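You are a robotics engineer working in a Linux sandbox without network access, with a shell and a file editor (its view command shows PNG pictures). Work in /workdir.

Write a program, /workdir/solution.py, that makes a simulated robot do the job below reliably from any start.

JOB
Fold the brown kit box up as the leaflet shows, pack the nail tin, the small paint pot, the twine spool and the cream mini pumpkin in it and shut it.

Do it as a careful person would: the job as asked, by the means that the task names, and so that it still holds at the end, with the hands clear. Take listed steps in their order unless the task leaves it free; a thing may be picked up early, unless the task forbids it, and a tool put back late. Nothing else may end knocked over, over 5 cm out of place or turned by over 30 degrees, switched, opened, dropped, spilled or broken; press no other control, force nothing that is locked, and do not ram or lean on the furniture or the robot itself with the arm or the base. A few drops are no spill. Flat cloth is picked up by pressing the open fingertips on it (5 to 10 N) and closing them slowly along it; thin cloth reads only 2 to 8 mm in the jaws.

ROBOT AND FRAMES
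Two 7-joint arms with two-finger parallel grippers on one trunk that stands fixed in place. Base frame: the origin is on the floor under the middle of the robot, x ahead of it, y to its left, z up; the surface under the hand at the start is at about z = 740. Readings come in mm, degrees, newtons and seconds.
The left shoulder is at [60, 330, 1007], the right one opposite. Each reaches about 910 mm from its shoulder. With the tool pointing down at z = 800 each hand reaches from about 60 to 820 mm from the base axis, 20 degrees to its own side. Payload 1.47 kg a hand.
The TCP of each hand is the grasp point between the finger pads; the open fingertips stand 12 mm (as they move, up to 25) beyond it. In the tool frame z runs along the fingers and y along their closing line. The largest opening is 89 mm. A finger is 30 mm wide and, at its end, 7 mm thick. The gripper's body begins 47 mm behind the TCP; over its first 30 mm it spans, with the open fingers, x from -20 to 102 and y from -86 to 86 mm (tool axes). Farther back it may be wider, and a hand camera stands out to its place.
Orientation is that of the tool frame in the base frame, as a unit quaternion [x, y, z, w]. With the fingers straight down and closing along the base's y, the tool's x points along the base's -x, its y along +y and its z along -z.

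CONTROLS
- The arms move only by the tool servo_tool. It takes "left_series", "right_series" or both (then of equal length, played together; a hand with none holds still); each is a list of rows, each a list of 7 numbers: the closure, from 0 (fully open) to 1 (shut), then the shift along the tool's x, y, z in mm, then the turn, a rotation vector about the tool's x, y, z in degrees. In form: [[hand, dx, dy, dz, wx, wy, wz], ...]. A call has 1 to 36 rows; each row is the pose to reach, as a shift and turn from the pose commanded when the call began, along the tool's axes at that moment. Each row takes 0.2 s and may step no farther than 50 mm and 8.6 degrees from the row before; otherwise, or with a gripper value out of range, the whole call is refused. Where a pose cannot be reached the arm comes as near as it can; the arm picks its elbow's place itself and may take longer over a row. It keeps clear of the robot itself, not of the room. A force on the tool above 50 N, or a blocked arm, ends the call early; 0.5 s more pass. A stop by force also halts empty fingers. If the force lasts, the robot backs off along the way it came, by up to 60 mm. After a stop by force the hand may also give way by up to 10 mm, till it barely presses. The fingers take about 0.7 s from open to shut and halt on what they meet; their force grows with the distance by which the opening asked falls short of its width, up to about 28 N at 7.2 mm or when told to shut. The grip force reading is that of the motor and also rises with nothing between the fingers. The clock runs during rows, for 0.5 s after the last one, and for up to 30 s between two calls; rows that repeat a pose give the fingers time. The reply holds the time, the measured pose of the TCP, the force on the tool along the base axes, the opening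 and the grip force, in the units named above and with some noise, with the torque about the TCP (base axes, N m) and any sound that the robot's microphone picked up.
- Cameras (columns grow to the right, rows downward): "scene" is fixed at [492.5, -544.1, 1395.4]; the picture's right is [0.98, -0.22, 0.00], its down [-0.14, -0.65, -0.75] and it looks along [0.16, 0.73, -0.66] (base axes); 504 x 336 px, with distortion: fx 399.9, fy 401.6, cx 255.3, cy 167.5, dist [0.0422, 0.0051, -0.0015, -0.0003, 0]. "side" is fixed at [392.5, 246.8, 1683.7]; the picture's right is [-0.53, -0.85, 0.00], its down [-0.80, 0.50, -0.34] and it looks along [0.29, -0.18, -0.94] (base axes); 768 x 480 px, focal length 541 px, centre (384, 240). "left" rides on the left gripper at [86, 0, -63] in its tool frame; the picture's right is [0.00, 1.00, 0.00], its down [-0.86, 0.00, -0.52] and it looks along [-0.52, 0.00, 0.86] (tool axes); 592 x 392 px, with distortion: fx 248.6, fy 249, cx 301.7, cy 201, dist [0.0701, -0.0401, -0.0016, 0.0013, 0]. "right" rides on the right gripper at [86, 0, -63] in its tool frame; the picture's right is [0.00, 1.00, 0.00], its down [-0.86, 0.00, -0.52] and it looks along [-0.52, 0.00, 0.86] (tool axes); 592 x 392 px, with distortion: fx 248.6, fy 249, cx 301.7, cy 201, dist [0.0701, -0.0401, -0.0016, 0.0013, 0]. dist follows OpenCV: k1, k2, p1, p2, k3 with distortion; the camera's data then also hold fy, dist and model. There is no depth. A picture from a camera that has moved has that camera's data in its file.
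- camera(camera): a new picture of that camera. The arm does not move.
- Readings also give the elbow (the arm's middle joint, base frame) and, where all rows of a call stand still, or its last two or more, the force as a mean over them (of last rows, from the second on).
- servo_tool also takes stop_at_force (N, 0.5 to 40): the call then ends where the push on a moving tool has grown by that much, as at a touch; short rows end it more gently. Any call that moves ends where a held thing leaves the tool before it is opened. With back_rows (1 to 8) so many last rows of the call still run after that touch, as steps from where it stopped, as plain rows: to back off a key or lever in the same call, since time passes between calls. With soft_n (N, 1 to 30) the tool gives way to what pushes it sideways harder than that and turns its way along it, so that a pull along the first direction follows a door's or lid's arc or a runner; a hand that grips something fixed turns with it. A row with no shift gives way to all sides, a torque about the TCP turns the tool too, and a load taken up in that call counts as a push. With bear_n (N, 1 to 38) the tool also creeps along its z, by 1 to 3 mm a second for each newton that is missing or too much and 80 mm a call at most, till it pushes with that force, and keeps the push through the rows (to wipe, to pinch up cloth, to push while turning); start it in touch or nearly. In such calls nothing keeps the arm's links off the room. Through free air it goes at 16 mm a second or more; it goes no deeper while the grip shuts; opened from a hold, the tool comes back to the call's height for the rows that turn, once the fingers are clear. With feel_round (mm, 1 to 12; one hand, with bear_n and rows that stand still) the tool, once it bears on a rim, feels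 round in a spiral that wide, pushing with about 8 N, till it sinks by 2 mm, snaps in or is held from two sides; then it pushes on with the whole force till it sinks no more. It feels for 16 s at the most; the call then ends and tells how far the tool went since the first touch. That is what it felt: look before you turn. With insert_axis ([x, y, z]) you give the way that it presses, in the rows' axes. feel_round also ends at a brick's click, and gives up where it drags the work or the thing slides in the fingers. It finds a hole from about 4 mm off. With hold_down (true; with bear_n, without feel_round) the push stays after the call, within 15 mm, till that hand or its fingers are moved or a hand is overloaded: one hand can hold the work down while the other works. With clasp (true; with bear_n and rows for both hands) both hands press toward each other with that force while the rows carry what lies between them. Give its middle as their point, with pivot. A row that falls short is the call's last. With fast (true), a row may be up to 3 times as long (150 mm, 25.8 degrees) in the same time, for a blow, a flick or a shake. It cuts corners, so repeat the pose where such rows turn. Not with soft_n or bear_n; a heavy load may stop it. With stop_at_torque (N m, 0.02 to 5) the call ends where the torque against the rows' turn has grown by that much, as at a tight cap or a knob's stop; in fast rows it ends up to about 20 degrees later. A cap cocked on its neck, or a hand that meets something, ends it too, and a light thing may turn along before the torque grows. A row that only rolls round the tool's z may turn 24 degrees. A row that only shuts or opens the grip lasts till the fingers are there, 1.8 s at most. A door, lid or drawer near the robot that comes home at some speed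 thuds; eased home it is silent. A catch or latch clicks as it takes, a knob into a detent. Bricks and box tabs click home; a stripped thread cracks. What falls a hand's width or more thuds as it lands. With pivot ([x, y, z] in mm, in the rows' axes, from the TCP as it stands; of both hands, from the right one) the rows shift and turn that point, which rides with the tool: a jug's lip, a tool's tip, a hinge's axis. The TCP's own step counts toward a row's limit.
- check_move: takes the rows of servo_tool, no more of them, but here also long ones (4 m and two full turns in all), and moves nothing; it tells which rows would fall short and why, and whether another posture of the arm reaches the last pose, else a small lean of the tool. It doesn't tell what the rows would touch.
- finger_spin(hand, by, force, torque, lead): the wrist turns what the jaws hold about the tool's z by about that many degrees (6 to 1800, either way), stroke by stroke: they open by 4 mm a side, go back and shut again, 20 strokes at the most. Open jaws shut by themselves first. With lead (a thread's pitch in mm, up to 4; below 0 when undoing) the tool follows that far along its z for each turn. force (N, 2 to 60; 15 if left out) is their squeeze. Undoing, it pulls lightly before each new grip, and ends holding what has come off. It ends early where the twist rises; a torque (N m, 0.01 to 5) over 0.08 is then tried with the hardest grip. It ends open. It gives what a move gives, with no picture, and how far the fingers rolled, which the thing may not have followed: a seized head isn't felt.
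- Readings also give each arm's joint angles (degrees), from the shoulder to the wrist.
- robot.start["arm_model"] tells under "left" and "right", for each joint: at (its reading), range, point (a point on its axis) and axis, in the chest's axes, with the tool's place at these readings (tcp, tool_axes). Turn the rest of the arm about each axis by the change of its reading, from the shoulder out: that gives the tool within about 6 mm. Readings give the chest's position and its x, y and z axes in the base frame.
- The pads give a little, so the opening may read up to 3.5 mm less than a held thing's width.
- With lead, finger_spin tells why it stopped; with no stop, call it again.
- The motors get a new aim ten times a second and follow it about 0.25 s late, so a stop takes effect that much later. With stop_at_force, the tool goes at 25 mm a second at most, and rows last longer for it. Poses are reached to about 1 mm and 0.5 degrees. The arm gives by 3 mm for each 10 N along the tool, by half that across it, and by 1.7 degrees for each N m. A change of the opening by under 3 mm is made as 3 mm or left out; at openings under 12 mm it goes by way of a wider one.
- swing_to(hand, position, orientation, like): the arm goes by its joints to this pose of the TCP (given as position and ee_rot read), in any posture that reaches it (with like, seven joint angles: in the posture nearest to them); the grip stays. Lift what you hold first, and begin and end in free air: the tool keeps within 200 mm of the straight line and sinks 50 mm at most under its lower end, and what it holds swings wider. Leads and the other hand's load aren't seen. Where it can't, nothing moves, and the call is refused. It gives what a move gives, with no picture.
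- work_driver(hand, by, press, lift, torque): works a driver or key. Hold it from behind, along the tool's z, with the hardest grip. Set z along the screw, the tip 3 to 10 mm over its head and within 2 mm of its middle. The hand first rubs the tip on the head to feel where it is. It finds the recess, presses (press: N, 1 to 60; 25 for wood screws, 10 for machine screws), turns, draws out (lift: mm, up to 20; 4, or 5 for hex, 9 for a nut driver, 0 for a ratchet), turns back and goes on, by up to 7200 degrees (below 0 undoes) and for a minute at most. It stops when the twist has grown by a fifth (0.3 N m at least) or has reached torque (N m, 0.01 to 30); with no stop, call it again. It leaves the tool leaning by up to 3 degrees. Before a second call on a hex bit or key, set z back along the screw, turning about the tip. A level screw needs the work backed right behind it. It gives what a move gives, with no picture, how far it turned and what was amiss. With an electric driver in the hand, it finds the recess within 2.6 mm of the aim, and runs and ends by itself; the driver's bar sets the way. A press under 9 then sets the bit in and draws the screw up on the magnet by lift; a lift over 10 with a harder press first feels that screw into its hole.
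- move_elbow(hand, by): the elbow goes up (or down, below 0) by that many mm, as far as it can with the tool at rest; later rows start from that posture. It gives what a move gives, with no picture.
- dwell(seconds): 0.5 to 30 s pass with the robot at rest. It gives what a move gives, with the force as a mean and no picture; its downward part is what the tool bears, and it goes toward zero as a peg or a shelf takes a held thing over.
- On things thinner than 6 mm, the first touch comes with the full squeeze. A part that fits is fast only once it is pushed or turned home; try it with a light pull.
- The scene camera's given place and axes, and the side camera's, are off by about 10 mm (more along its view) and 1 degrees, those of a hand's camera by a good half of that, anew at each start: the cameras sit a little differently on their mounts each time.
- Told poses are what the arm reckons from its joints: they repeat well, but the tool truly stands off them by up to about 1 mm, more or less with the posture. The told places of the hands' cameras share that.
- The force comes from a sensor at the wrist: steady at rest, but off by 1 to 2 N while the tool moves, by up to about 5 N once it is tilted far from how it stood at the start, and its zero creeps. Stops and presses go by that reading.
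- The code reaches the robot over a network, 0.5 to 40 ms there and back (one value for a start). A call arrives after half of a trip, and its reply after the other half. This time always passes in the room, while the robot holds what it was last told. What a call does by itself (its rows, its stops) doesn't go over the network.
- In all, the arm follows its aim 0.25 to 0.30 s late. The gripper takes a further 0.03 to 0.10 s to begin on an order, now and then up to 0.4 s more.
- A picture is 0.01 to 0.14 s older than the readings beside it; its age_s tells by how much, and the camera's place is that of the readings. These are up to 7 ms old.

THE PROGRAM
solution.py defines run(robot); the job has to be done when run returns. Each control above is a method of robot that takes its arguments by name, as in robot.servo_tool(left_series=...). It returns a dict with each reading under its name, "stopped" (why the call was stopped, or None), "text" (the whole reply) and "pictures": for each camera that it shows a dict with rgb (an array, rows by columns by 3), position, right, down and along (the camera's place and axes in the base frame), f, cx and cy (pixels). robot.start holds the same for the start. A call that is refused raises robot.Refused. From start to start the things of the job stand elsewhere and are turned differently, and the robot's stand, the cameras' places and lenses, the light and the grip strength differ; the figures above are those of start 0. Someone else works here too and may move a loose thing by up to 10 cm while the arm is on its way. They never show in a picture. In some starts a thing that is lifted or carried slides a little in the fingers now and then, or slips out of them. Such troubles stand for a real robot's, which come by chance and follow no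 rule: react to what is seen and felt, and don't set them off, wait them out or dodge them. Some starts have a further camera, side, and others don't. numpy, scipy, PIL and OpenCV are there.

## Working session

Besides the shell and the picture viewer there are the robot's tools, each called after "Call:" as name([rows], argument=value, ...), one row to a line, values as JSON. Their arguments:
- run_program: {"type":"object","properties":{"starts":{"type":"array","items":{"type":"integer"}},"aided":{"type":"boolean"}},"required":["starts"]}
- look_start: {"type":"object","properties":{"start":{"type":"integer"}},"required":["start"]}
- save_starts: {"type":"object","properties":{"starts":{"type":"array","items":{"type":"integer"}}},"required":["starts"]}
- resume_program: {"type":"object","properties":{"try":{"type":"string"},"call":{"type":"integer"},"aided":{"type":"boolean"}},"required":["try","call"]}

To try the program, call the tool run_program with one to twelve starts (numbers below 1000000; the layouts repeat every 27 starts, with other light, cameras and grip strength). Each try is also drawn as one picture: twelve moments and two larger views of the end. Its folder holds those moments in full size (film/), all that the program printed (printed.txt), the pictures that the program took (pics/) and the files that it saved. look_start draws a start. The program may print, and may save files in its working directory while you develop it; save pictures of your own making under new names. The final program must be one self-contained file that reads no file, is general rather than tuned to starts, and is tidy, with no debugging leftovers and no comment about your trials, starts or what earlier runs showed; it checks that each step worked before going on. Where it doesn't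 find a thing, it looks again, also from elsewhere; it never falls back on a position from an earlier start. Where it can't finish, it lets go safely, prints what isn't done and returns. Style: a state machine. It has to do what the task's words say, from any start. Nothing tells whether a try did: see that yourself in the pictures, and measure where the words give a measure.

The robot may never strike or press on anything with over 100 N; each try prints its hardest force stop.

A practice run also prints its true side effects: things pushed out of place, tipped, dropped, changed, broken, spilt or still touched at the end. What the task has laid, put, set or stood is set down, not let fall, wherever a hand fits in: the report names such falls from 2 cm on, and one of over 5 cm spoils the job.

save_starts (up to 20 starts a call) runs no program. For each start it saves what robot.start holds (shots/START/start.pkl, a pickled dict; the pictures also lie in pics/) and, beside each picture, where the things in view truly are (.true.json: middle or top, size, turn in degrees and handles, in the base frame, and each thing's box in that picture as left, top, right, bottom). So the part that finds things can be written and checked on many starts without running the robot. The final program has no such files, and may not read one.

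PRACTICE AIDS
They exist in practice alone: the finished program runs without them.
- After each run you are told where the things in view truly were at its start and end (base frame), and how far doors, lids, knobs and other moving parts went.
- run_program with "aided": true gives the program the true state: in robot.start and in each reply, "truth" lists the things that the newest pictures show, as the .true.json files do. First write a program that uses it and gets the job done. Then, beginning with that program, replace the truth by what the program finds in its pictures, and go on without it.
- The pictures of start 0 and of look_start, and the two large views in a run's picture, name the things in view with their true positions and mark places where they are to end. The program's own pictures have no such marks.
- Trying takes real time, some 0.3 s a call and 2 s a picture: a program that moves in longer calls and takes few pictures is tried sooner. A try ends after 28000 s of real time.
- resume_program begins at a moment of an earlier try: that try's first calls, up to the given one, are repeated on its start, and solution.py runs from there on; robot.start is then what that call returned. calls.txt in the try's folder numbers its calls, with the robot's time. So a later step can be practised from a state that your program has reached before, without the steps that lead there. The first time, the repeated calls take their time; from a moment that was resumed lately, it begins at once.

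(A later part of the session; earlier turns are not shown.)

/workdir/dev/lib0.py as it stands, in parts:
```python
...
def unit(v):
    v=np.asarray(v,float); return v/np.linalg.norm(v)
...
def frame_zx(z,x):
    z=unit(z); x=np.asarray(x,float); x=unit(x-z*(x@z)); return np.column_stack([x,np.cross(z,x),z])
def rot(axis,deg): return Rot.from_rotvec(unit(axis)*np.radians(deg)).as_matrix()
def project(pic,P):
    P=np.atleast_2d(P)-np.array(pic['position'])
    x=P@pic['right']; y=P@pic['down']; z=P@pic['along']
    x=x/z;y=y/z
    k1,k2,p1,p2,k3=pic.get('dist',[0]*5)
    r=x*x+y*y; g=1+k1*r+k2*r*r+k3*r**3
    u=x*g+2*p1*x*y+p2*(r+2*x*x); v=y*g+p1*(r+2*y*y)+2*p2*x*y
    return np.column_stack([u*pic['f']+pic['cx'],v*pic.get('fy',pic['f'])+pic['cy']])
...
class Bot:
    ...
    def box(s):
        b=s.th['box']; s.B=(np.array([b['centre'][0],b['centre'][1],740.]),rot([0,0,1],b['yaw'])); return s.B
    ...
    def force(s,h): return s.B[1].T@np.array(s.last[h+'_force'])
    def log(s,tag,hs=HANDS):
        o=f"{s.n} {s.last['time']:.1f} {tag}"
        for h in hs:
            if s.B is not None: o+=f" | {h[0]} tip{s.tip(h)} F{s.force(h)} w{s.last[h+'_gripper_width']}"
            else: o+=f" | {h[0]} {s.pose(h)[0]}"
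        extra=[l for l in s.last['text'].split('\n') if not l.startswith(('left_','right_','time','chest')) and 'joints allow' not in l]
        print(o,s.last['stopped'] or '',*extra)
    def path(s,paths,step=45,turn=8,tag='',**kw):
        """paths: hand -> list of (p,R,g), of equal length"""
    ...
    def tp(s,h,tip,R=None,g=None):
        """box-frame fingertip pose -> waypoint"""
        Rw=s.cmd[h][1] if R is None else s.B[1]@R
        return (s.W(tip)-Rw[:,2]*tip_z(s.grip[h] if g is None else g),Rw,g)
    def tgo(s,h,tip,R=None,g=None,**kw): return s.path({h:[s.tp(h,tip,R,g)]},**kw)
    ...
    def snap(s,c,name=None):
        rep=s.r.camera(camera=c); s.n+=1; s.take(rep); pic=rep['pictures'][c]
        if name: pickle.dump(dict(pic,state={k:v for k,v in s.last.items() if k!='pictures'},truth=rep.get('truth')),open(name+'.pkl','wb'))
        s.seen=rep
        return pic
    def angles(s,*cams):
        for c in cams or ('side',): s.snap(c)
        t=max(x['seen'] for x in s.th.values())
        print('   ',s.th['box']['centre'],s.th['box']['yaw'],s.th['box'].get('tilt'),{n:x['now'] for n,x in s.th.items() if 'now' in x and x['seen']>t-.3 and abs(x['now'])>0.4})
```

```bash
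cd /workdir; head -8 runs/005_start15/printed.txt | cut -c1-330
```

```text
1 4.2  | r tip[-20.1  59.5 119.8] F[-0.3 -1.1 -0.2] w0.0 | l tip[150.4 -45.4 119.7] F[0.3 0.1 0.3] w0.0 
[97.7, -27.3, -72.5, 142.1, -18.2, 44.5, -151.9] [139.8, -85.4, -83.0, 109.5, -79.3, 71.0, -171.3]
2 5.3  | r tip[-19.7  59.2  20.3] F[-0.2 -1.3 -0.3] w0.0 | l tip[160.4 -45.4  15. ] F[ 0.6 -0.1  0.1] w0.0 
3 6.8 touch | r tip[-20.3  59.2   8.8] F[-0.2 -1.1  1.1] w0.0 stopped in row 1 (right hand): the force on the tool changed by as much as was asked; the commanded pose now lies on the row's line, as far along as the tool got stopped in row 1 (right hand): the force on the tool changed by as much as was asked; the commanded pose n
4 8.2 hold | r tip[-21.4  55.8   8.1] F[ 1.6  4.3 14.6] w0.0 
5 9.7 touch | l tip[161.4 -45.    0.5] F[0.1 0.  0.4] w0.0 stopped in row 1 (left hand): the force on the tool changed by as much as was asked; the commanded pose now lies on the row's line, as far along as the tool got stopped in row 1 (left hand): the force on the tool changed by as much as was asked; the commanded pose now li
6 10.5 up | l tip[159.5 -45.7   0.4] F[ 0.3 -0.  -0.1] w0.0 
7 11.7 edge | l tip[151.6 -45.6   0.3] F[-0.   0.2 -0.3] w0.0 stopped in row 1 (left hand): the force on the tool changed by as much as was asked; the commanded pose now lies on the row's line, as far along as the tool got stopped in row 1 (left hand): the force on the tool changed by as much as was asked; the commanded pose now
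```

```bash
cd /workdir; python3 - <<'EOF'
s=open('dev/lib0.py').read()
s=s.replace("""        print(o,s.last['stopped'] or '',*extra)""","""        print(o,*[e[:170] for e in extra])""")
s+='''
    def creep(s,h,tip,d,lim,n=20,tag='creep'):
        tip=np.array(tip,float); d=np.array(d,float); f0=s.force(h)
        for i in range(n):
            tip=tip+d; s.tgo(h,tip,tag=tag)
            if -(s.force(h)-f0)@unit(d)>lim: break
        return tip
'''
open('dev/lib0.py','w').write(s)
EOF
cat dev/lib0.py > solution.py; cat >> solution.py <<'EOF'
def run(robot):
    b=Bot(robot); b.box()
    Rh=frame_zx([0,-.45,-1],[.3,1,0])
    Rl=frame_zx([0,0,-1],[1,0,0])
    b.path({'right':[b.tp('right',[-20,60,120],Rh,1)],'left':[b.tp('left',[150,-45,120],Rl,1)]})
    b.path({'right':[b.tp('right',[-20,60,20])],'left':[b.tp('left',[160,-45,15])]})
    b.creep('right',[-20,60,11],[0,0,-2],12)
    p=b.creep('left',[160,-45,2],[0,0,-1],2.5)
    z=b.tip('left')[2]+1
    b.tgo('left',[160,-45,z+1]); b.tgo('left',[154,-45,z]);
    p=b.creep('left',[153,-45,z],[-1,0,0],4)
    x=p[0]
    b.angles()
    for a in (3,6,10,15,20,30,45):
        t=np.radians(a); b.tgo('left',[x-48.5*(1-np.cos(t)),-45,z+48.5*np.sin(t)*(1 if a<20 else .9)],tag=f'a{a}'); b.angles()
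    for xx in (125,112,103):
        b.tgo('left',[xx,-45,z+30],tag='push'); b.angles()
    for xx in (103,90,80,65):
        b.tgo('left',[xx,-45,z+30],tag='push'); b.angles()
        b.tgo('left',[150,-45,z+30],tag='back'); b.angles()
    robot.dwell(seconds=10); b.angles()
    robot.dwell(seconds=30); b.angles()
EOF
```

```text
(no output)
```

Call:
run_program(starts=[15], aided=true)

```text
start 15: the program ran to its end; ended at 77 s after 62 calls; force stops 0; side effects: kit box is still touched; picture: runs/006_start15/film.png
truly, at the start (base frame, mm): brown kit box middle [544.0, 51.0, 741.0], turned 169.0 degrees; nail tin middle [733.0, 9.0, 753.0], turned -32.0 degrees; brown kit box inside top [544.0, 50.0, 743.0], turned 169.0 degrees; small paint pot middle [772.0, 210.0, 757.0], turned -19.0 degrees; twine spool middle [787.0, 92.0, 757.0], turned 103.0 degrees; cream mini pumpkin middle [818.0, -106.0, 758.0], turned 15.0 degrees; brown kit box right front ear middle [455.0, 177.0, 741.0], turned to -0.0 degrees (shut 90.0, open 0.0); brown kit box right lid wing middle [407.0, -136.0, 741.0], turned to 0.0 degrees (shut 90.0, open 0.0); brown kit box inner wall middle [574.0, 209.0, 741.0], turned to 0.0 degrees (shut 90.0, open 0.0); brown kit box lid middle [506.0, -151.0, 741.0], turned to 0.0 degrees (shut 90.0, open 0.0); brown kit box wall top middle [569.0, 182.0, 741.0], turned to -0.0 degrees (shut 90.0, open 0.0); brown kit box front wall middle [564.0, 155.0, 741.0], turned to -0.0 degrees (shut 90.0, open 0.0); brown kit box right back ear middle [416.0, -32.0, 741.0], turned to 0.0 degrees (shut 90.0, open 0.0); brown kit box back wall middle [525.0, -53.0, 741.0], turned to -0.0 degrees (shut 90.0, open 0.0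); brown kit box lid flap middle [488.0, -246.0, 741.0], turned to 0.0 degrees (shut 90.0, open 0.0); brown kit box right side middle [435.0, 72.0, 741.0], turned to 0.0 degrees (shut 90.0, open 0.0)
truly, at the end (base frame, mm): brown kit box middle [547.0, 52.0, 741.0], turned 169.0 degrees; nail tin middle [733.0, 9.0, 753.0], turned -32.0 degrees; brown kit box inside top [547.0, 51.0, 743.0], turned 169.0 degrees; small paint pot middle [772.0, 210.0, 757.0], turned -19.0 degrees; twine spool middle [787.0, 92.0, 757.0], turned 103.0 degrees; cream mini pumpkin middle [818.0, -106.0, 758.0], turned 15.0 degrees; brown kit box back wall middle [526.0, -51.0, 741.0], turned to 0.0 degrees (shut 90.0, open 0.0); brown kit box right side middle [439.0, 74.0, 742.0], turned to 1.3 degrees (shut 90.0, open 0.0); brown kit box right front ear middle [460.0, 179.0, 742.0], turned to 0.0 degrees (shut 90.0, open 0.0); brown kit box left back ear middle [635.0, -72.0, 742.0], turned to 0.0 degrees (shut 90.0, open 0.0); brown kit box left side middle [656.0, 31.0, 742.0], turned to 0.0 degrees (shut 90.0, open 0.0); brown kit box right back ear middle [418.0, -29.0, 742.0], turned to 0.0 degrees (shut 90.0, open 0.0); brown kit box lid middle [507.0, -150.0, 741.0], turned to -0.0 degrees (shut 90.0, open 0.0); brown kit box left lid wing middle [605.0, -173.0, 741.0], turned to 0.0 degrees (shut 90.0, open 0.0); brown kit box front wall middle [568.0, 156.0, 742.0], turned to -0.0 degrees (shut 90.0, open 0.0); brown kit box right lid wing middle [408.0, -133.0, 742.0], turned to 0.0 degrees (shut 90.0, open 0.0)
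truly, parts that move: brown kit box right front ear turns from 90 (shut) to 0 (open) degrees: -0 at the start, -0 to -0 on the way, 0 at the end; brown kit box right lid wing turns from 90 (shut) to 0 (open) degrees: 0 at the start, 0 to 0 on the way, 0 at the end; brown kit box inner wall turns from 90 (shut) to 0 (open) degrees: 0 at the start, 0 to 0 on the way, -0 at the end; brown kit box lid turns from 90 (shut) to 0 (open) degrees: 0 at the start, 0 to 0 on the way, -0 at the end; brown kit box wall top turns from 90 (shut) to 0 (open) degrees: -0 at the start, -0 to -0 on the way, -0 at the end; brown kit box front wall turns from 90 (shut) to 0 (open) degrees: -0 at the start, -0 to -0 on the way, -0 at the end; brown kit box right back ear turns from 90 (shut) to 0 (open) degrees: 0 at the start, 0 to 0 on the way, 0 at the end; brown kit box back wall turns from 90 (shut) to 0 (open) degrees: -0 at the start, -0 to -0 on the way, 0 at the end
49.2 -44.7   1.6] F[ 0.2  0.2 -0.2] w0.0
18 17.4 creep | l tip[148.3 -45.8   1.6] F[ 0.4 -0.2 -0.2] w0.0
19 18.2 creep | l tip[148.3 -45.8   1.6] F[ 2.4 -0.2 -0.1] w0.0
20 19.0 creep | l tip[147.6 -46.1   1.6] F[ 4. -1.  1.] w0.0
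21 19.7 creep | l tip[146.6 -46.2   1.7] F[ 5.1 -1.7  1.9] w0.0
    [546.0, 52.0, 741.0] 169.0 0 {}
23 20.5 a3 | l tip[146.5 -45.9   2.7] F[ 3.6 -0.7 -0.1] w0.0
    [546.0, 52.0, 741.0] 169.0 0 {'right side': 1.1}
25 21.3 a6 | l tip[144.1 -45.4   6. ] F[ 0.3  0.3 -0.1] w0.0
    [547.0, 52.0, 741.0] 169.0 0 {'right side': 1.4}
27 22.1 a10 | l tip[144.9 -45.5   9.6] F[ 0.2  0.2 -0.5] w0.0
    [547.0, 52.0, 741.0] 169.0 0 {'right side': 1.4}
29 22.9 a15 | l tip[143.6 -45.1  14.2] F[ 0.1  0.3 -0.3] w0.0
    [547.0, 52.0, 741.0] 169.0 0 {'right side': 1.4}
31 23.7 a20 | l tip[141.6 -44.9  16.2] F[0.  0.4 0.1] w0.0
    [547.0, 52.0, 741.0] 169.0 0 {'right side': 1.4}
33 24.4 a30 | l tip[138.7 -45.6  23.2] F[ 0.1 -0.1  0. ] w0.0
    [547.0, 52.0, 741.0] 169.0 0 {'right side': 1.4}
35 25.2 a45 | l tip[131.  -45.7  32.2] F[ 0.1  0.1 -0.1] w0.0
    [547.0, 52.0, 741.0] 169.0 0 {'right side': 1.4}
37 26.0 push | l tip[125.1 -44.6  31. ] F[-0.2  0.3  0.1] w0.0
    [547.0, 52.0, 741.0] 169.0 0 {'right side': 1.4}
39 26.8 push | l tip[112.2 -45.4  31. ] F[ 0.4  0.3 -0.2] w0.0
    [547.0, 52.0, 741.0] 169.0 0 {'right side': 1.4}
41 27.6 push | l tip[103. -45.  31.] F[0.1 0.  0.2] w0.0
    [547.0, 52.0, 741.0] 169.0 0 {'right side': 1.4}
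43 28.4 push | l tip[103.3 -45.1  31. ] F[0.  0.  0.1] w0.0
    [547.0, 52.0, 741.0] 169.0 0 {'right side': 1.4}
45 29.5 back | l tip[150.1 -44.7  30.3] F[-0.2  0.3  0.1] w0.0
    [547.0, 52.0, 741.0] 169.0 0 {'right side': 1.4}
47 30.5 push | l tip[ 90.  -44.4  30.9] F[ 0.   0.3 -0.2] w0.0
    [547.0, 52.0, 741.0] 169.0 0 {'right side': 1.4}
49 31.5 back | l tip[150.3 -45.2  31.3] F[-0.1 -0.  -0.2] w0.0
    [547.0, 52.0, 741.0] 169.0 0 {'right side': 1.4}
51 32.5 push | l tip[ 79.8 -45.2  31.2] F[-0.2  0.1 -0.1] w0.0
    [547.0, 52.0, 741.0] 169.0 0 {'right side': 1.4}
53 33.5 back | l tip[150.7 -44.8  30.3] F[0.2 0.2 0. ] w0.0
    [547.0, 52.0, 741.0] 169.0 0 {'right side': 1.4}
55 34.5 push | l tip[ 64.9 -45.1  31.3] F[ 0.1  0.2 -0.3] w0.0
    [547.0, 52.0, 741.0] 169.0 0 {'right side': 1.4}
57 36.3 back | l tip[149.5 -44.9  31.3] F[-0.1  0.1 -0.4] w0.0
    [547.0, 52.0, 741.0] 169.0 0 {'right side': 1.4}
    [547.0, 52.0, 741.0] 169.0 0 {'right side': 1.4}
    [547.0, 52.0, 741.0] 169.0 0 {'right side': 1.3}
```

```bash
cd /workdir; head -18 runs/006_start15/printed.txt | cut -c1-200
```

```text
1 4.1  | r tip[-20.3  59.4 119.6] F[-0.5 -1.2 -0.4] w0.0 | l tip[149.8 -45.8 119.8] F[ 0.3 -0.1  0.1] w0.0
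2 5.2  | r tip[-19.8  59.2  20.4] F[-0.3 -1.  -0.3] w0.0 | l tip[159.6 -44.9  15. ] F[0.3 0.3 0.5] w0.0
3 6.0 creep | r tip[-19.9  59.7   9.6] F[-0.4 -1.4 -0.3] w0.0
4 6.8 creep | r tip[-19.9  59.9   8.7] F[-0.2 -1.   2.5] w0.0
5 7.5 creep | r tip[-19.8  59.8   8.5] F[ 0.5 -0.1  4.7] w0.0
6 8.3 creep | r tip[-19.9  59.8   8.4] F[1.2 0.8 7.6] w0.0
7 9.1 creep | r tip[-19.9  59.8   8.3] F[ 1.9  2.  10.6] w0.0
8 9.8 creep | r tip[-20.   59.7   8.2] F[ 2.6  2.9 13.5] w0.0
9 10.6 creep | l tip[159.8 -45.    0.7] F[ 0.1 -0.1  0.8] w0.0
10 11.3 creep | l tip[160.2 -44.6   0.3] F[ 0.4 -0.1  2. ] w0.0
11 12.1 creep | l tip[160.2 -44.6   0.2] F[2.1 1.  5.8] w0.0
12 12.9  | l tip[160.4 -45.7   1.4] F[ 0.2 -0.1  0.2] w0.0
13 13.6  | l tip[155.  -44.9   1.7] F[0.5 0.4 0. ] w0.0
14 14.4 creep | l tip[152.4 -45.6   1.6] F[ 0.1  0.2 -0.1] w0.0
15 15.2 creep | l tip[150.6 -44.9   1.5] F[ 0.3 -0.   0.2] w0.0
16 15.9 creep | l tip[150.1 -44.9   1.4] F[ 0.3  0.2 -0.1] w0.0
17 16.7 creep | l tip[149.2 -44.7   1.6] F[ 0.2  0.2 -0.2] w0.0
18 17.4 creep | l tip[148.3 -45.8   1.6] F[ 0.4 -0.2 -0.2] w0.0
```

```bash
cd /workdir; cat > dev/tools.py <<'EOF'
import sys,json,glob; sys.path.insert(0,'/workdir/dev')
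from lib0 import *
def truth(s):
    th={}
    for f in glob.glob(f'/workdir/shots/{s}/pics/*.true.json'):
        for t in json.load(open(f))['things']: th[t['name'].replace('brown kit box','').strip() or 'box']=t
    return th
def start(s): return pickle.load(open(f'/workdir/shots/{s}/start.pkl','rb'))
def topview(pic,S=.5,z=741,x=(300,1000),y=(-550,700)):
    xs=np.arange(x[1],x[0],-1/S); ys=np.arange(y[1],y[0],-1/S)
    X,Y=np.meshgrid(xs,ys,indexing='ij'); P=np.stack([X,Y,0*X+z],-1).reshape(-1,3)
    uv=project(pic,P).reshape(*X.shape,2).astype(np.float32)
    im=cv2.remap(pic['rgb'][...,::-1].copy(),uv[...,0],uv[...,1],cv2.INTER_LINEAR)
    for xx in range(x[0],x[1],100): cv2.line(im,(0,int((x[1]-xx)*S)),(im.shape[1],int((x[1]-xx)*S)),(255,0,0),1); cv2.putText(im,str(xx),(0,int((x[1]-xx)*S)),0,.4,(255,0,0))
    for yy in range(-400,y[1],200): cv2.line(im,(int((y[1]-yy)*S),0),(int((y[1]-yy)*S),im.shape[0]),(255,0,0),1); cv2.putText(im,str(yy),(int((y[1]-yy)*S),10),0,.4,(255,0,0))
    return im
def sheet(ims,n):
    ims=list(ims)+[ims[0]*0]*(-len(ims)%n)
    return np.vstack([np.hstack(ims[i:i+n]) for i in range(0,len(ims),n)])
EOF
python3 - <<'EOF'
import sys; sys.path.insert(0,'dev')
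from tools import *
ims=[]
for s in range(27):
    im=topview(start(s)['pictures']['side'],S=.36); cv2.putText(im,str(s),(400,240),0,.8,(0,0,255),2); ims.append(im)
cv2.imwrite('pics/top.png',sheet(ims,4))
EOF
```

```text
(no output)
```

View /workdir/pics/top.png

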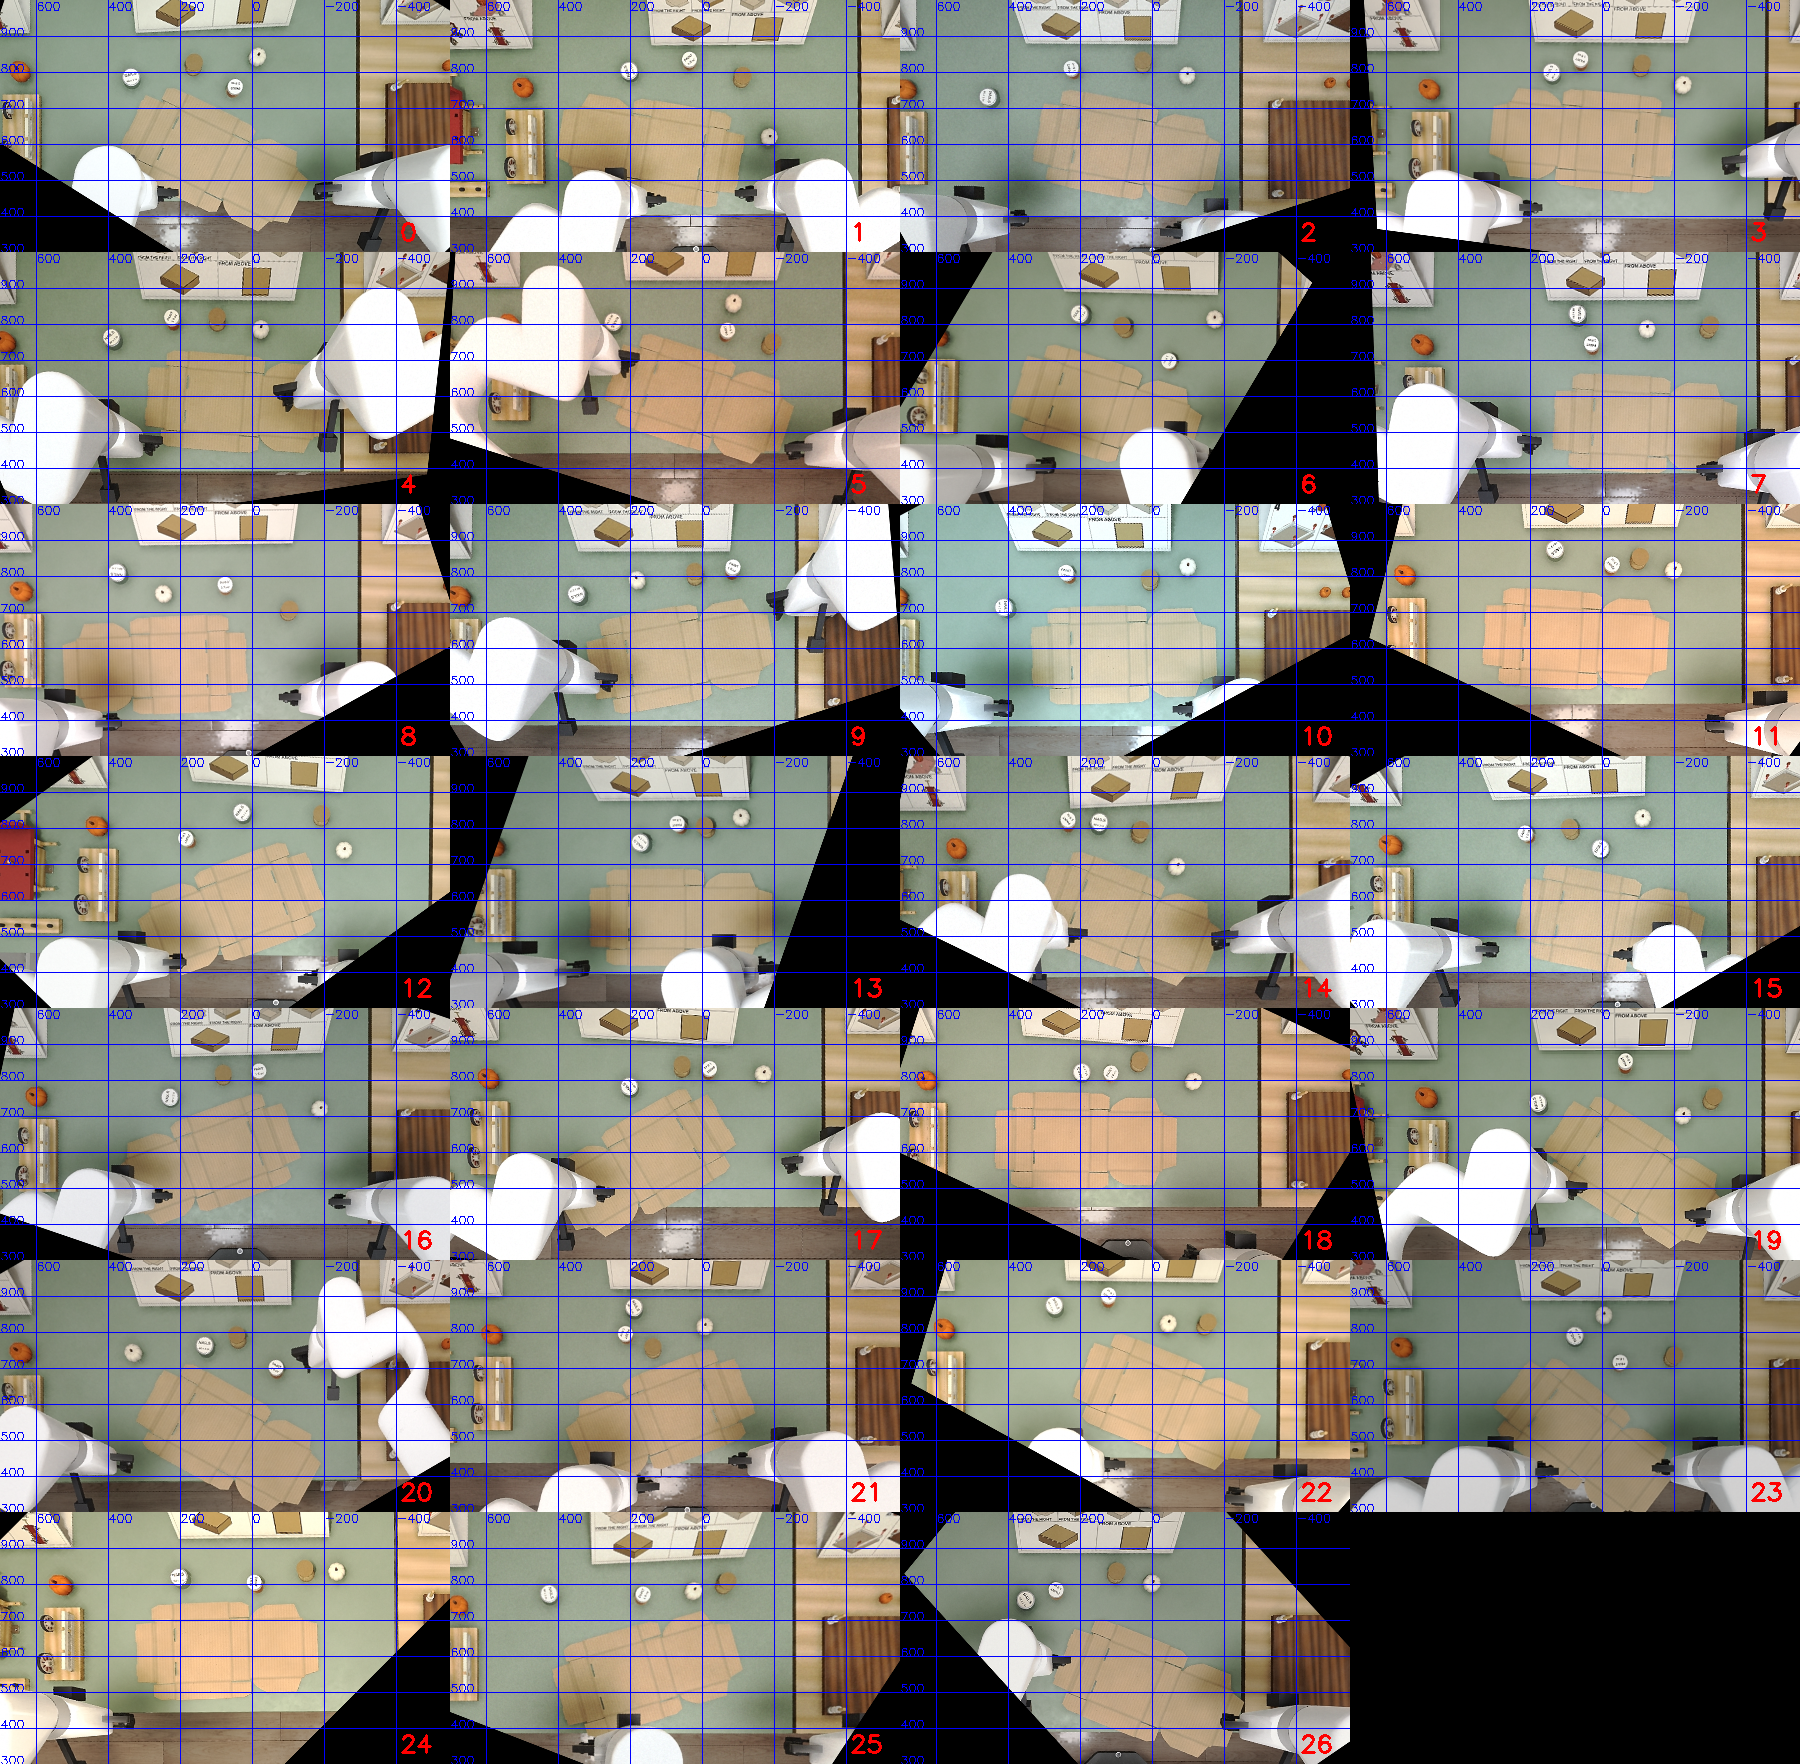

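```bash
cd /workdir; cat dev/lib0.py > solution.py; cat >> solution.py <<'EOF'
def run(robot):
    b=Bot(robot); b.box()
    Rh=frame_zx([0,-.45,-1],[.3,1,0])
    Rl=frame_zx([0,0,-1],[1,0,0])
    b.path({'right':[b.tp('right',[-20,160,150],Rh,1)],'left':[b.tp('left',[0,20,60],Rl,0)]})
    b.tgo('left',[0,20,10]); p=b.creep('left',[0,20,4],[0,0,-1.5],6)
    b.B=(np.array([465,30,740.]),rot([0,0,1],180))
    b.tgo('left',p,Rl,step=15,turn=3,tag='drag'); b.tgo('left',[0,20,80]); 
    b.tgo('left',[170,-45,60],Rl,1); b.angles(); b.box()
    b.tgo('right',[-20,60,20],Rh); b.creep('right',[-20,60,5],[0,0,-3],12)
    Rl=frame_zx([-.7,0,-1],[1,0,0])
    b.tgo('left',[170,-45,-25],Rl)
    b.tgo('left',[135,-45,-25])
    for z in (-20,-16,-12,-8,-4):
        b.tgo('left',[135,-45,z],tag='up'); b.angles()
    b.tgo('left',[135,-45,-25],tag='back'); b.angles()
    for x,z in ((132,0),(128,10),(122,18)):
        b.tgo('left',[x,-45,z],tag='up'); b.angles()
    b.tgo('left',[140,-45,0],tag='back'); b.angles()
    Rl=frame_zx([0,0,-1],[1,0,0])
    b.tgo('left',[150,-45,15],Rl)
    for xx in (120,103,90,80,65):
        b.tgo('left',[xx,-45,30],tag='push'); b.angles()
        b.tgo('left',[150,-45,30],tag='back'); b.angles()
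    robot.dwell(seconds=10); b.angles()
    robot.dwell(seconds=30); b.angles()
EOF
```

```text
(no output)
```

Call:
run_program(starts=[15], aided=true)

```text
start 15: the program ran to its end; ended at 79 s after 61 calls; force stops 0; side effects: kit box is still touched; picture: runs/007_start15/film.png
truly, at the start (base frame, mm): brown kit box middle [544.0, 51.0, 741.0], turned 169.0 degrees; nail tin middle [733.0, 9.0, 753.0], turned -32.0 degrees; brown kit box inside top [544.0, 50.0, 743.0], turned 169.0 degrees; small paint pot middle [772.0, 210.0, 757.0], turned -19.0 degrees; twine spool middle [787.0, 92.0, 757.0], turned 103.0 degrees; cream mini pumpkin middle [818.0, -106.0, 758.0], turned 15.0 degrees; brown kit box right front ear middle [455.0, 177.0, 741.0], turned to -0.0 degrees (shut 90.0, open 0.0); brown kit box right lid wing middle [407.0, -136.0, 741.0], turned to 0.0 degrees (shut 90.0, open 0.0); brown kit box inner wall middle [574.0, 209.0, 741.0], turned to 0.0 degrees (shut 90.0, open 0.0); brown kit box lid middle [506.0, -151.0, 741.0], turned to 0.0 degrees (shut 90.0, open 0.0); brown kit box wall top middle [569.0, 182.0, 741.0], turned to -0.0 degrees (shut 90.0, open 0.0); brown kit box front wall middle [564.0, 155.0, 741.0], turned to -0.0 degrees (shut 90.0, open 0.0); brown kit box right back ear middle [416.0, -32.0, 741.0], turned to 0.0 degrees (shut 90.0, open 0.0); brown kit box back wall middle [525.0, -53.0, 741.0], turned to -0.0 degrees (shut 90.0, open 0.0); brown kit box lid flap middle [488.0, -246.0, 741.0], turned to 0.0 degrees (shut 90.0, open 0.0); brown kit box right side middle [435.0, 72.0, 741.0], turned to 0.0 degrees (shut 90.0, open 0.0)
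truly, at the end (base frame, mm): brown kit box middle [482.0, 40.0, 741.0], turned 174.0 degrees; nail tin middle [733.0, 9.0, 753.0], turned -32.0 degrees; brown kit box inside top [482.0, 38.0, 743.0], turned 174.0 degrees; small paint pot middle [772.0, 210.0, 757.0], turned -19.0 degrees; twine spool middle [787.0, 92.0, 757.0], turned 103.0 degrees; cream mini pumpkin middle [818.0, -106.0, 758.0], turned 15.0 degrees; brown kit box back wall middle [472.0, -65.0, 742.0], turned to 0.1 degrees (shut 90.0, open 0.0); brown kit box right side middle [372.0, 51.0, 742.0], turned to 0.5 degrees (shut 90.0, open 0.0); brown kit box left back ear middle [582.0, -75.0, 742.0], turned to 0.7 degrees (shut 90.0, open 0.0); brown kit box right front ear middle [383.0, 158.0, 742.0], turned to -0.0 degrees (shut 90.0, open 0.0); brown kit box left side middle [592.0, 29.0, 742.0], turned to 0.0 degrees (shut 90.0, open 0.0); brown kit box lid middle [462.0, -165.0, 742.0], turned to -0.2 degrees (shut 90.0, open 0.0); brown kit box right back ear middle [362.0, -54.0, 742.0], turned to 0.0 degrees (shut 90.0, open 0.0); brown kit box left lid wing middle [562.0, -178.0, 742.0], turned to 0.0 degrees (shut 90.0, open 0.0); brown kit box right lid wing middle [362.0, -159.0, 742.0], turned to 0.0 degrees (shut 90.0, open 0.0); brown kit box front wall middle [493.0, 145.0, 742.0], turned to 0.2 degrees (shut 90.0, open 0.0)
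truly, parts that move: brown kit box right front ear turns from 90 (shut) to 0 (open) degrees: -0 at the start, -0 to -0 on the way, -0 at the end; brown kit box right lid wing turns from 90 (shut) to 0 (open) degrees: 0 at the start, 0 to 0 on the way, 0 at the end; brown kit box inner wall turns from 90 (shut) to 0 (open) degrees: 0 at the start, 0 to 0 on the way, -0 at the end; brown kit box lid turns from 90 (shut) to 0 (open) degrees: 0 at the start, -0.2 to 0 on the way, -0.2 at the end; brown kit box wall top turns from 90 (shut) to 0 (open) degrees: -0 at the start, -0.1 to -0 on the way, -0.1 at the end; brown kit box front wall turns from 90 (shut) to 0 (open) degrees: -0 at the start, -0 to 0.2 on the way, 0.2 at the end; brown kit box right back ear turns from 90 (shut) to 0 (open) degrees: 0 at the start, 0 to 0 on the way, 0 at the end; brown kit box back wall turns from 90 (shut) to 0 (open) degrees: -0 at the start, -0 to 15.2 on the way, 0.1 at the end
, 'left back ear': 5.1}
25 22.6 up | l tip[135.4 -44.8  -2.8] F[ 1.8 -0.4 -1.9] w0.0
    [478.0, 38.0, 751.0] 177.0 7 {'back wall': 6.9, 'right side': 5.1, 'left back ear': 6.5}
27 23.4 back | l tip[135.4 -44.8 -23.5] F[0.1 0.3 0.5] w0.0
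    [478.0, 39.0, 741.0] 177.0 0 {'right side': 1.3, 'left back ear': 1.2}
29 24.2 up | l tip[133.3 -45.5   0.4] F[ 3.6 -0.5 -1.4] w0.0
    [479.0, 39.0, 753.0] 177.0 8 {'back wall': 8.3, 'right side': 5.9, 'left back ear': 7.8}
31 24.9 up | l tip[130.2 -45.8  10.6] F[ 4.1 -1.  -2.3] w0.0
    [482.0, 38.0, 759.0] 176.0 12 {'back wall': 12.5, 'right side': 8.4, 'left back ear': 11.7}
33 25.7 up | l tip[124.8 -46.7  17.6] F[ 6.  -2.6 -2.5] w0.0
    [485.0, 37.0, 763.0] 174.0 15 {'back wall': 15.2, 'right side': 11.0, 'left back ear': 14.3}
35 26.5 back | l tip[139.5 -44.8   2.2] F[ 0.1  0.  -0.2] w0.0
    [485.0, 40.0, 741.0] 174.0 0 {'right side': 0.5, 'left back ear': 0.7}
37 28.2  | l tip[149.9 -45.2  16.4] F[-0.1  0.1 -0.2] w0.0
38 28.9 push | l tip[120.2 -45.   31.1] F[ 0.  -0.1  0. ] w0.0
    [484.0, 40.0, 741.0] 174.0 0 {'right side': 0.5, 'left back ear': 0.7}
40 29.7 back | l tip[149.9 -44.6  31.7] F[-0.   0.1  0. ] w0.0
    [484.0, 40.0, 741.0] 174.0 0 {'right side': 0.5, 'left back ear': 0.7}
42 30.7 push | l tip[102.4 -44.6  30.6] F[0.4 0.2 0.1] w0.0
    [484.0, 40.0, 741.0] 174.0 0 {'right side': 0.5, 'left back ear': 0.7}
44 31.8 back | l tip[150.3 -44.6  31.3] F[ 0.1  0.1 -0.1] w0.0
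    [484.0, 40.0, 741.0] 174.0 0 {'right side': 0.5, 'left back ear': 0.7}
46 32.8 push | l tip[ 89.9 -44.5  30.6] F[-0.3  0.4 -0.2] w0.0
    [484.0, 40.0, 741.0] 174.0 0 {'right side': 0.5, 'left back ear': 0.7}
48 33.8 back | l tip[150.1 -44.8  31.5] F[ 0.5  0.1 -0.2] w0.0
    [484.0, 40.0, 741.0] 174.0 0 {'right side': 0.5, 'left back ear': 0.7}
50 34.8 push | l tip[ 79.4 -45.4  30.9] F[0.3 0.3 0.2] w0.0
    [484.0, 40.0, 741.0] 174.0 0 {'right side': 0.5, 'left back ear': 0.7}
52 35.8 back | l tip[149.6 -44.9  31.3] F[-0.1 -0.1 -0.3] w0.0
    [484.0, 40.0, 741.0] 174.0 0 {'right side': 0.5, 'left back ear': 0.7}
54 36.9 push | l tip[ 64.4 -45.3  29.8] F[ 0.4 -0.1 -0.1] w0.0
    [484.0, 40.0, 741.0] 174.0 0 {'right side': 0.5, 'left back ear': 0.7}
56 37.9 back | l tip[150.  -44.7  31.3] F[0.5 0.  0. ] w0.0
    [484.0, 40.0, 741.0] 174.0 0 {'right side': 0.5, 'left back ear': 0.7}
    [483.0, 40.0, 741.0] 174.0 0 {'right side': 0.5, 'left back ear': 0.7}
    [482.0, 40.0, 741.0] 174.0 0 {'right side': 0.5, 'left back ear': 0.7}
```

```bash
cd /workdir; head -30 runs/007_start15/printed.txt | cut -c1-200; python3 - <<'EOF'
import sys; sys.path.insert(0,'dev')
from tools import *
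import glob
fs=sorted(glob.glob('runs/007_start15/pics/*side.png')); print(len(fs))
cv2.imwrite('pics/a.png',sheet([cv2.imread(fs[i])[100:480,100:700] for i in (1,10)],2))
EOF
```

```text
1 3.6  | r tip[-20.2 159.7 151. ] F[-0.3 -1.4 -0.1] w0.0 | l tip[ 0.8 20.1 59.7] F[0.1 0.2 0.2] w89.0
2 4.5  | l tip[-0.1 20.7 10.2] F[0.3 0.3 0.2] w89.0
3 5.3 creep | l tip[-0.4 20.5  2.6] F[0.3 0.2 0.4] w89.0
4 6.1 creep | l tip[-0.3 20.1  1.7] F[0.6 0.1 0.9] w89.0
5 6.8 creep | l tip[-0.4 20.2  1.5] F[ 1.6 -0.6  4. ] w89.0
6 7.6 creep | l tip[-0.5 20.4  1.6] F[ 2.3 -1.1  5.9] w89.3
7 8.3 creep | l tip[-0.7 20.5  1.5] F[ 2.3 -1.7  9. ] w89.3
8 10.1 drag | l tip[-3.3 20.4  1.1] F[-2.8 -0.8  8. ] w89.6
9 11.1  | l tip[-0.1 19.6 79.4] F[ 0.1  0.  -0.2] w89.0
10 12.6  | l tip[170.  -46.3  59.3] F[0.1 0.  0.4] w0.0
    [476.0, 35.0, 742.0] 178.0 0 {}
12 14.4  | r tip[-52.1 122.9 115.8] F[-0.7 -1.1 -0.3] w0.0 right hand out of reach, approached as far as the arm can: row 2 (row 2: joint 7 at its end (1 is at the shoulder); short by 39.0 mm and 3.0 
13 15.6 creep | r tip[-21.1  60.4   8.2] F[-0.8  1.6  9.1] w0.0
14 16.3 creep | r tip[-21.1  60.3   8.1] F[ 1.2  3.  14. ] w0.0
15 17.9  | l tip[170.7 -45.3 -23.5] F[ 0.2 -0.1 -0.3] w0.0
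16 18.7  | l tip[135.4 -45.1 -24.1] F[-0.3  0.2 -0.3] w0.0
17 19.4 up | l tip[136.  -44.9 -19.3] F[ 1.3 -0.4 -0.2] w0.0
    [477.0, 38.0, 742.0] 178.0 0 {'back wall': 0.5, 'right side': 2.2, 'left back ear': 0.5}
19 20.2 up | l tip[135.6 -45.  -15.4] F[ 2.  -0.6 -1.1] w0.0
    [477.0, 38.0, 744.0] 178.0 2 {'back wall': 2.1, 'right side': 2.9, 'left back ear': 1.9}
21 21.0 up | l tip[135.3 -44.9 -11.5] F[ 2.7 -0.8 -1.4] w0.0
    [478.0, 38.0, 747.0] 178.0 4 {'back wall': 3.7, 'right side': 3.7, 'left back ear': 3.4}
23 21.8 up | l tip[135.5 -44.8  -6.9] F[ 1.   0.1 -1.6] w0.0
    [478.0, 38.0, 749.0] 178.0 5 {'back wall': 5.4, 'right side': 4.3, 'left back ear': 5.1}
25 22.6 up | l tip[135.4 -44.8  -2.8] F[ 1.8 -0.4 -1.9] w0.0
    [478.0, 38.0, 751.0] 177.0 7 {'back wall': 6.9, 'right side': 5.1, 'left back ear': 6.5}
27 23.4 back | l tip[135.4 -44.8 -23.5] F[0.1 0.3 0.5] w0.0
    [478.0, 39.0, 741.0] 177.0 0 {'right side': 1.3, 'left back ear': 1.2}
29 24.2 up | l tip[133.3 -45.5   0.4] F[ 3.6 -0.5 -1.4] w0.0
    [479.0, 39.0, 753.0] 177.0 8 {'back wall': 8.3, 'right side': 5.9, 'left back ear': 7.8}
24
```

View /workdir/pics/a.png

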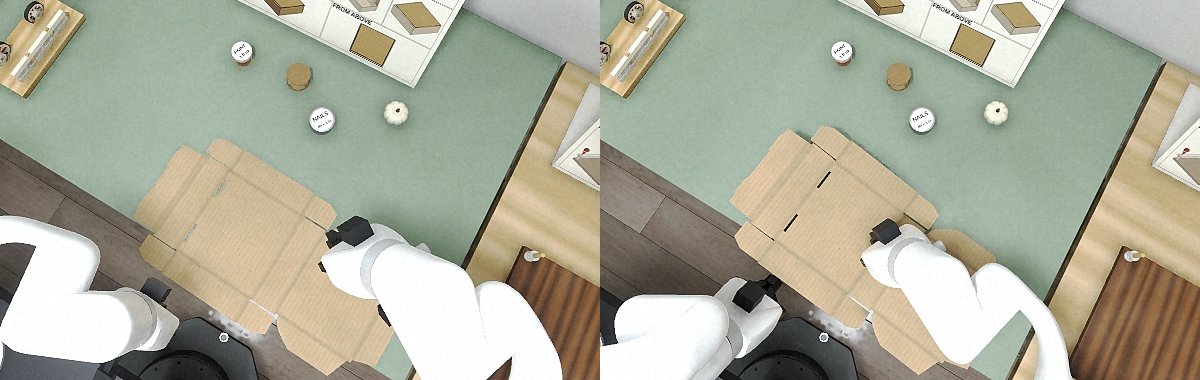

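```bash
cd /workdir; cat dev/lib0.py > solution.py; cat >> solution.py <<'EOF'
def run(robot):
    b=Bot(robot); b.box()
    Rh=frame_zx([0,-.5,-1],[-1,0,0])
    Rl=frame_zx([0,0,-1],[1,0,0])
    b.path({'right':[b.tp('right',[-20,160,150],frame_zx([0,-.5,-1],[0,-1,0]),1)],'left':[b.tp('left',[0,20,60],Rl,0)]})
    b.tgo('right',[-20,160,150],Rh)
    b.tgo('left',[0,20,10]); p=b.creep('left',[0,20,0],[0,0,-2],10)
    b.B=(np.array([455,30,740.]),rot([0,0,1],181))
    b.tgo('left',p,Rl,step=15,turn=3,tag='drag'); b.tgo('left',[0,20,80]); 
    b.tgo('left',[170,-25,60],Rl,1); b.angles(); b.box()
    b.tgo('right',[20,0,20],Rh); b.creep('right',[20,0,0],[0,0,-3],20)
    Rl=frame_zx([-.7,0.15,-1],[1,0,0])
    b.tgo('left',[170,-10,-25],Rl)
    b.tgo('left',[135,-10,-25])
    for x,z in ((135,-12),(135,-4),(132,2),(128,10),(122,16)):
        b.tgo('left',[x,-10,z],tag='up'); b.angles()
        if z in (2,16): b.tgo('left',[135,-10,-20],tag='back'); b.angles()
    Rl=frame_zx([-.3,0.15,-1],[1,0,0])
    b.tgo('left',[150,-10,-10],Rl)
    for xx in (120,103,90,80,70):
        b.tgo('left',[xx,-10,25],tag='push',step=15); b.angles()
        b.tgo('left',[150,-10,15],tag='back'); b.angles()
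    robot.dwell(seconds=10); b.angles()
    robot.dwell(seconds=30); b.angles()
EOF
```

```text
(no output)
```

Call:
run_program(starts=[15], aided=true)

```text
start 15: the program ran to its end; ended at 80 s after 55 calls; force stops 0; side effects: kit box is still touched; picture: runs/008_start15/film.png
truly, at the start (base frame, mm): brown kit box middle [544.0, 51.0, 741.0], turned 169.0 degrees; nail tin middle [733.0, 9.0, 753.0], turned -32.0 degrees; brown kit box inside top [544.0, 50.0, 743.0], turned 169.0 degrees; small paint pot middle [772.0, 210.0, 757.0], turned -19.0 degrees; twine spool middle [787.0, 92.0, 757.0], turned 103.0 degrees; cream mini pumpkin middle [818.0, -106.0, 758.0], turned 15.0 degrees; brown kit box right front ear middle [455.0, 177.0, 741.0], turned to -0.0 degrees (shut 90.0, open 0.0); brown kit box right lid wing middle [407.0, -136.0, 741.0], turned to 0.0 degrees (shut 90.0, open 0.0); brown kit box inner wall middle [574.0, 209.0, 741.0], turned to 0.0 degrees (shut 90.0, open 0.0); brown kit box lid middle [506.0, -151.0, 741.0], turned to 0.0 degrees (shut 90.0, open 0.0); brown kit box wall top middle [569.0, 182.0, 741.0], turned to -0.0 degrees (shut 90.0, open 0.0); brown kit box front wall middle [564.0, 155.0, 741.0], turned to -0.0 degrees (shut 90.0, open 0.0); brown kit box right back ear middle [416.0, -32.0, 741.0], turned to 0.0 degrees (shut 90.0, open 0.0); brown kit box back wall middle [525.0, -53.0, 741.0], turned to -0.0 degrees (shut 90.0, open 0.0); brown kit box lid flap middle [488.0, -246.0, 741.0], turned to 0.0 degrees (shut 90.0, open 0.0); brown kit box right side middle [435.0, 72.0, 741.0], turned to 0.0 degrees (shut 90.0, open 0.0)
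truly, at the end (base frame, mm): brown kit box middle [473.0, 35.0, 741.0], turned 179.0 degrees; nail tin middle [733.0, 9.0, 753.0], turned -32.0 degrees; brown kit box inside top [473.0, 33.0, 743.0], turned 179.0 degrees; small paint pot middle [772.0, 210.0, 757.0], turned -19.0 degrees; twine spool middle [787.0, 92.0, 757.0], turned 103.0 degrees; cream mini pumpkin middle [818.0, -106.0, 758.0], turned 15.0 degrees; brown kit box right side middle [363.0, 37.0, 748.0], turned to 16.3 degrees (shut 90.0, open 0.0); brown kit box back wall middle [470.0, -71.0, 741.0], turned to 0.0 degrees (shut 90.0, open 0.0); brown kit box right front ear middle [366.0, 145.0, 748.0], turned to 0.0 degrees (shut 90.0, open 0.0); brown kit box front wall middle [475.0, 140.0, 742.0], turned to 0.0 degrees (shut 90.0, open 0.0); brown kit box right back ear middle [361.0, -68.0, 748.0], turned to 0.0 degrees (shut 90.0, open 0.0); brown kit box left side middle [583.0, 32.0, 742.0], turned to 0.0 degrees (shut 90.0, open 0.0); brown kit box wall top middle [476.0, 168.0, 742.0], turned to -0.0 degrees (shut 90.0, open 0.0); brown kit box left back ear middle [581.0, -73.0, 742.0], turned to 0.1 degrees (shut 90.0, open 0.0); brown kit box inner wall middle [476.0, 195.0, 742.0], turned to -0.0 degrees (shut 90.0, open 0.0); brown kit box left front ear middle [586.0, 139.0, 742.0], turned to 0.0 degrees (shut 90.0, open 0.0)
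truly, parts that move: brown kit box right front ear turns from 90 (shut) to 0 (open) degrees: -0 at the start, -0 to -0 on the way, 0 at the end; brown kit box right lid wing turns from 90 (shut) to 0 (open) degrees: 0 at the start, 0 to 0 on the way, 0 at the end; brown kit box inner wall turns from 90 (shut) to 0 (open) degrees: 0 at the start, 0 to 0 on the way, -0 at the end; brown kit box lid turns from 90 (shut) to 0 (open) degrees: 0 at the start, 0 to 0 on the way, 0 at the end; brown kit box wall top turns from 90 (shut) to 0 (open) degrees: -0 at the start, -0 to -0 on the way, -0 at the end; brown kit box front wall turns from 90 (shut) to 0 (open) degrees: -0 at the start, -0 to -0 on the way, 0 at the end; brown kit box right back ear turns from 90 (shut) to 0 (open) degrees: 0 at the start, 0 to 0 on the way, 0 at the end; brown kit box back wall turns from 90 (shut) to 0 (open) degrees: -0 at the start, -0 to -0 on the way, 0 at the end
p[18.9 -0.7  3.3] F[ 3.8  2.8 17.1] w0.0
14 17.5 creep | r tip[18.1 -1.2  3.1] F[ 4.8  3.6 22.1] w0.0
15 19.0  | l tip[170.5  -9.9 -19.7] F[ 0.4  0.3 -0.1] w0.0 left hand out of reach, approached as far as the arm can: row 5 (row 5: the arm would meet the robot's body; short by 6.0 mm and 2.0 degrees)
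16 19.8  | l tip[134.9 -10.4 -25. ] F[ 0.2 -0.2 -0.1] w0.0
17 20.6 up | l tip[135.7 -10.7 -12.7] F[ 2.1 -0.5 -2.7] w0.0
    [467.0, 34.0, 741.0] 179.0 0 {'right side': 9.0}
19 21.4 up | l tip[135.7 -10.2  -4.6] F[ 2.8 -0.3  0. ] w0.0
    [468.0, 34.0, 741.0] 179.0 0 {'right side': 15.4}
21 22.1 up | l tip[133.3 -10.8   1. ] F[ 4.4 -1.  -3.9] w0.0
    [469.0, 35.0, 741.0] 179.0 0 {'right side': 22.0}
23 22.9 back | l tip[134.2  -9.7 -19.2] F[ 0.4  0.2 -0.1] w0.0
    [469.0, 35.0, 741.0] 179.0 0 {'right side': 6.8}
25 23.7 up | l tip[129.6 -10.8   8.8] F[ 3.1  0.6 -0.2] w0.0
    [469.0, 35.0, 741.0] 179.0 0 {'right side': 32.7}
27 24.5 up | l tip[124.6 -10.8  14.8] F[ 5.6 -1.2 -1.2] w0.0
    [469.0, 35.0, 741.0] 179.0 0 {'right side': 41.9}
29 25.3 back | l tip[134.5 -10.9 -19.3] F[ 0.2  0.1 -0.6] w0.0
    [469.0, 35.0, 741.0] 179.0 0 {'right side': 17.0}
31 26.6  | l tip[150.  -10.1  -9.8] F[ 0.1  0.1 -0.3] w0.0
32 28.0 push | l tip[123.  -10.1  24.7] F[ 6.4 -0.5  0.5] w0.0
    [470.0, 35.0, 741.0] 179.0 0 {'right side': 51.9}
34 28.8 back | l tip[149.6 -10.2  15.2] F[ 0.1  0.3 -0.1] w0.0
    [470.0, 35.0, 741.0] 179.0 0 {'right side': 22.3}
36 30.2 push | l tip[102.5 -10.2  24.5] F[0.4 0.3 0. ] w0.0
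    [473.0, 34.0, 741.0] 179.0 0 {'right side': 19.2}
38 31.2 back | l tip[149.8 -10.2  15.5] F[ 0.3 -0.1  0. ] w0.0
    [473.0, 34.0, 741.0] 179.0 0 {'right side': 19.2}
40 32.8 push | l tip[ 89.8 -10.9  24.6] F[ 0.  -0.2 -0.4] w0.0
    [473.0, 34.0, 741.0] 179.0 0 {'right side': 16.2}
42 33.8 back | l tip[149.9 -10.7  15.1] F[ 0.6 -0.1 -0.3] w0.0
    [473.0, 34.0, 741.0] 179.0 0 {'right side': 16.2}
44 35.3 push | l tip[ 80.1 -10.7  25. ] F[ 0.1  0.1 -0.3] w0.0
    [473.0, 34.0, 741.0] 179.0 0 {'right side': 16.2}
46 36.3 back | l tip[149.8 -10.4  15.1] F[ 0.5  0.3 -0.3] w0.0
    [473.0, 34.0, 741.0] 179.0 0 {'right side': 16.3}
48 38.1 push | l tip[ 69.8 -10.2  25.3] F[0.3 0.2 0.2] w0.0
    [473.0, 34.0, 741.0] 179.0 0 {'right side': 16.3}
50 39.1 back | l tip[149.5 -11.1  15. ] F[-0.3 -0.1 -0.2] w0.0
    [473.0, 34.0, 741.0] 179.0 0 {'right side': 16.3}
    [473.0, 34.0, 741.0] 179.0 0 {'right side': 16.3}
    [473.0, 35.0, 741.0] 179.0 0 {'right side': 16.3}
```

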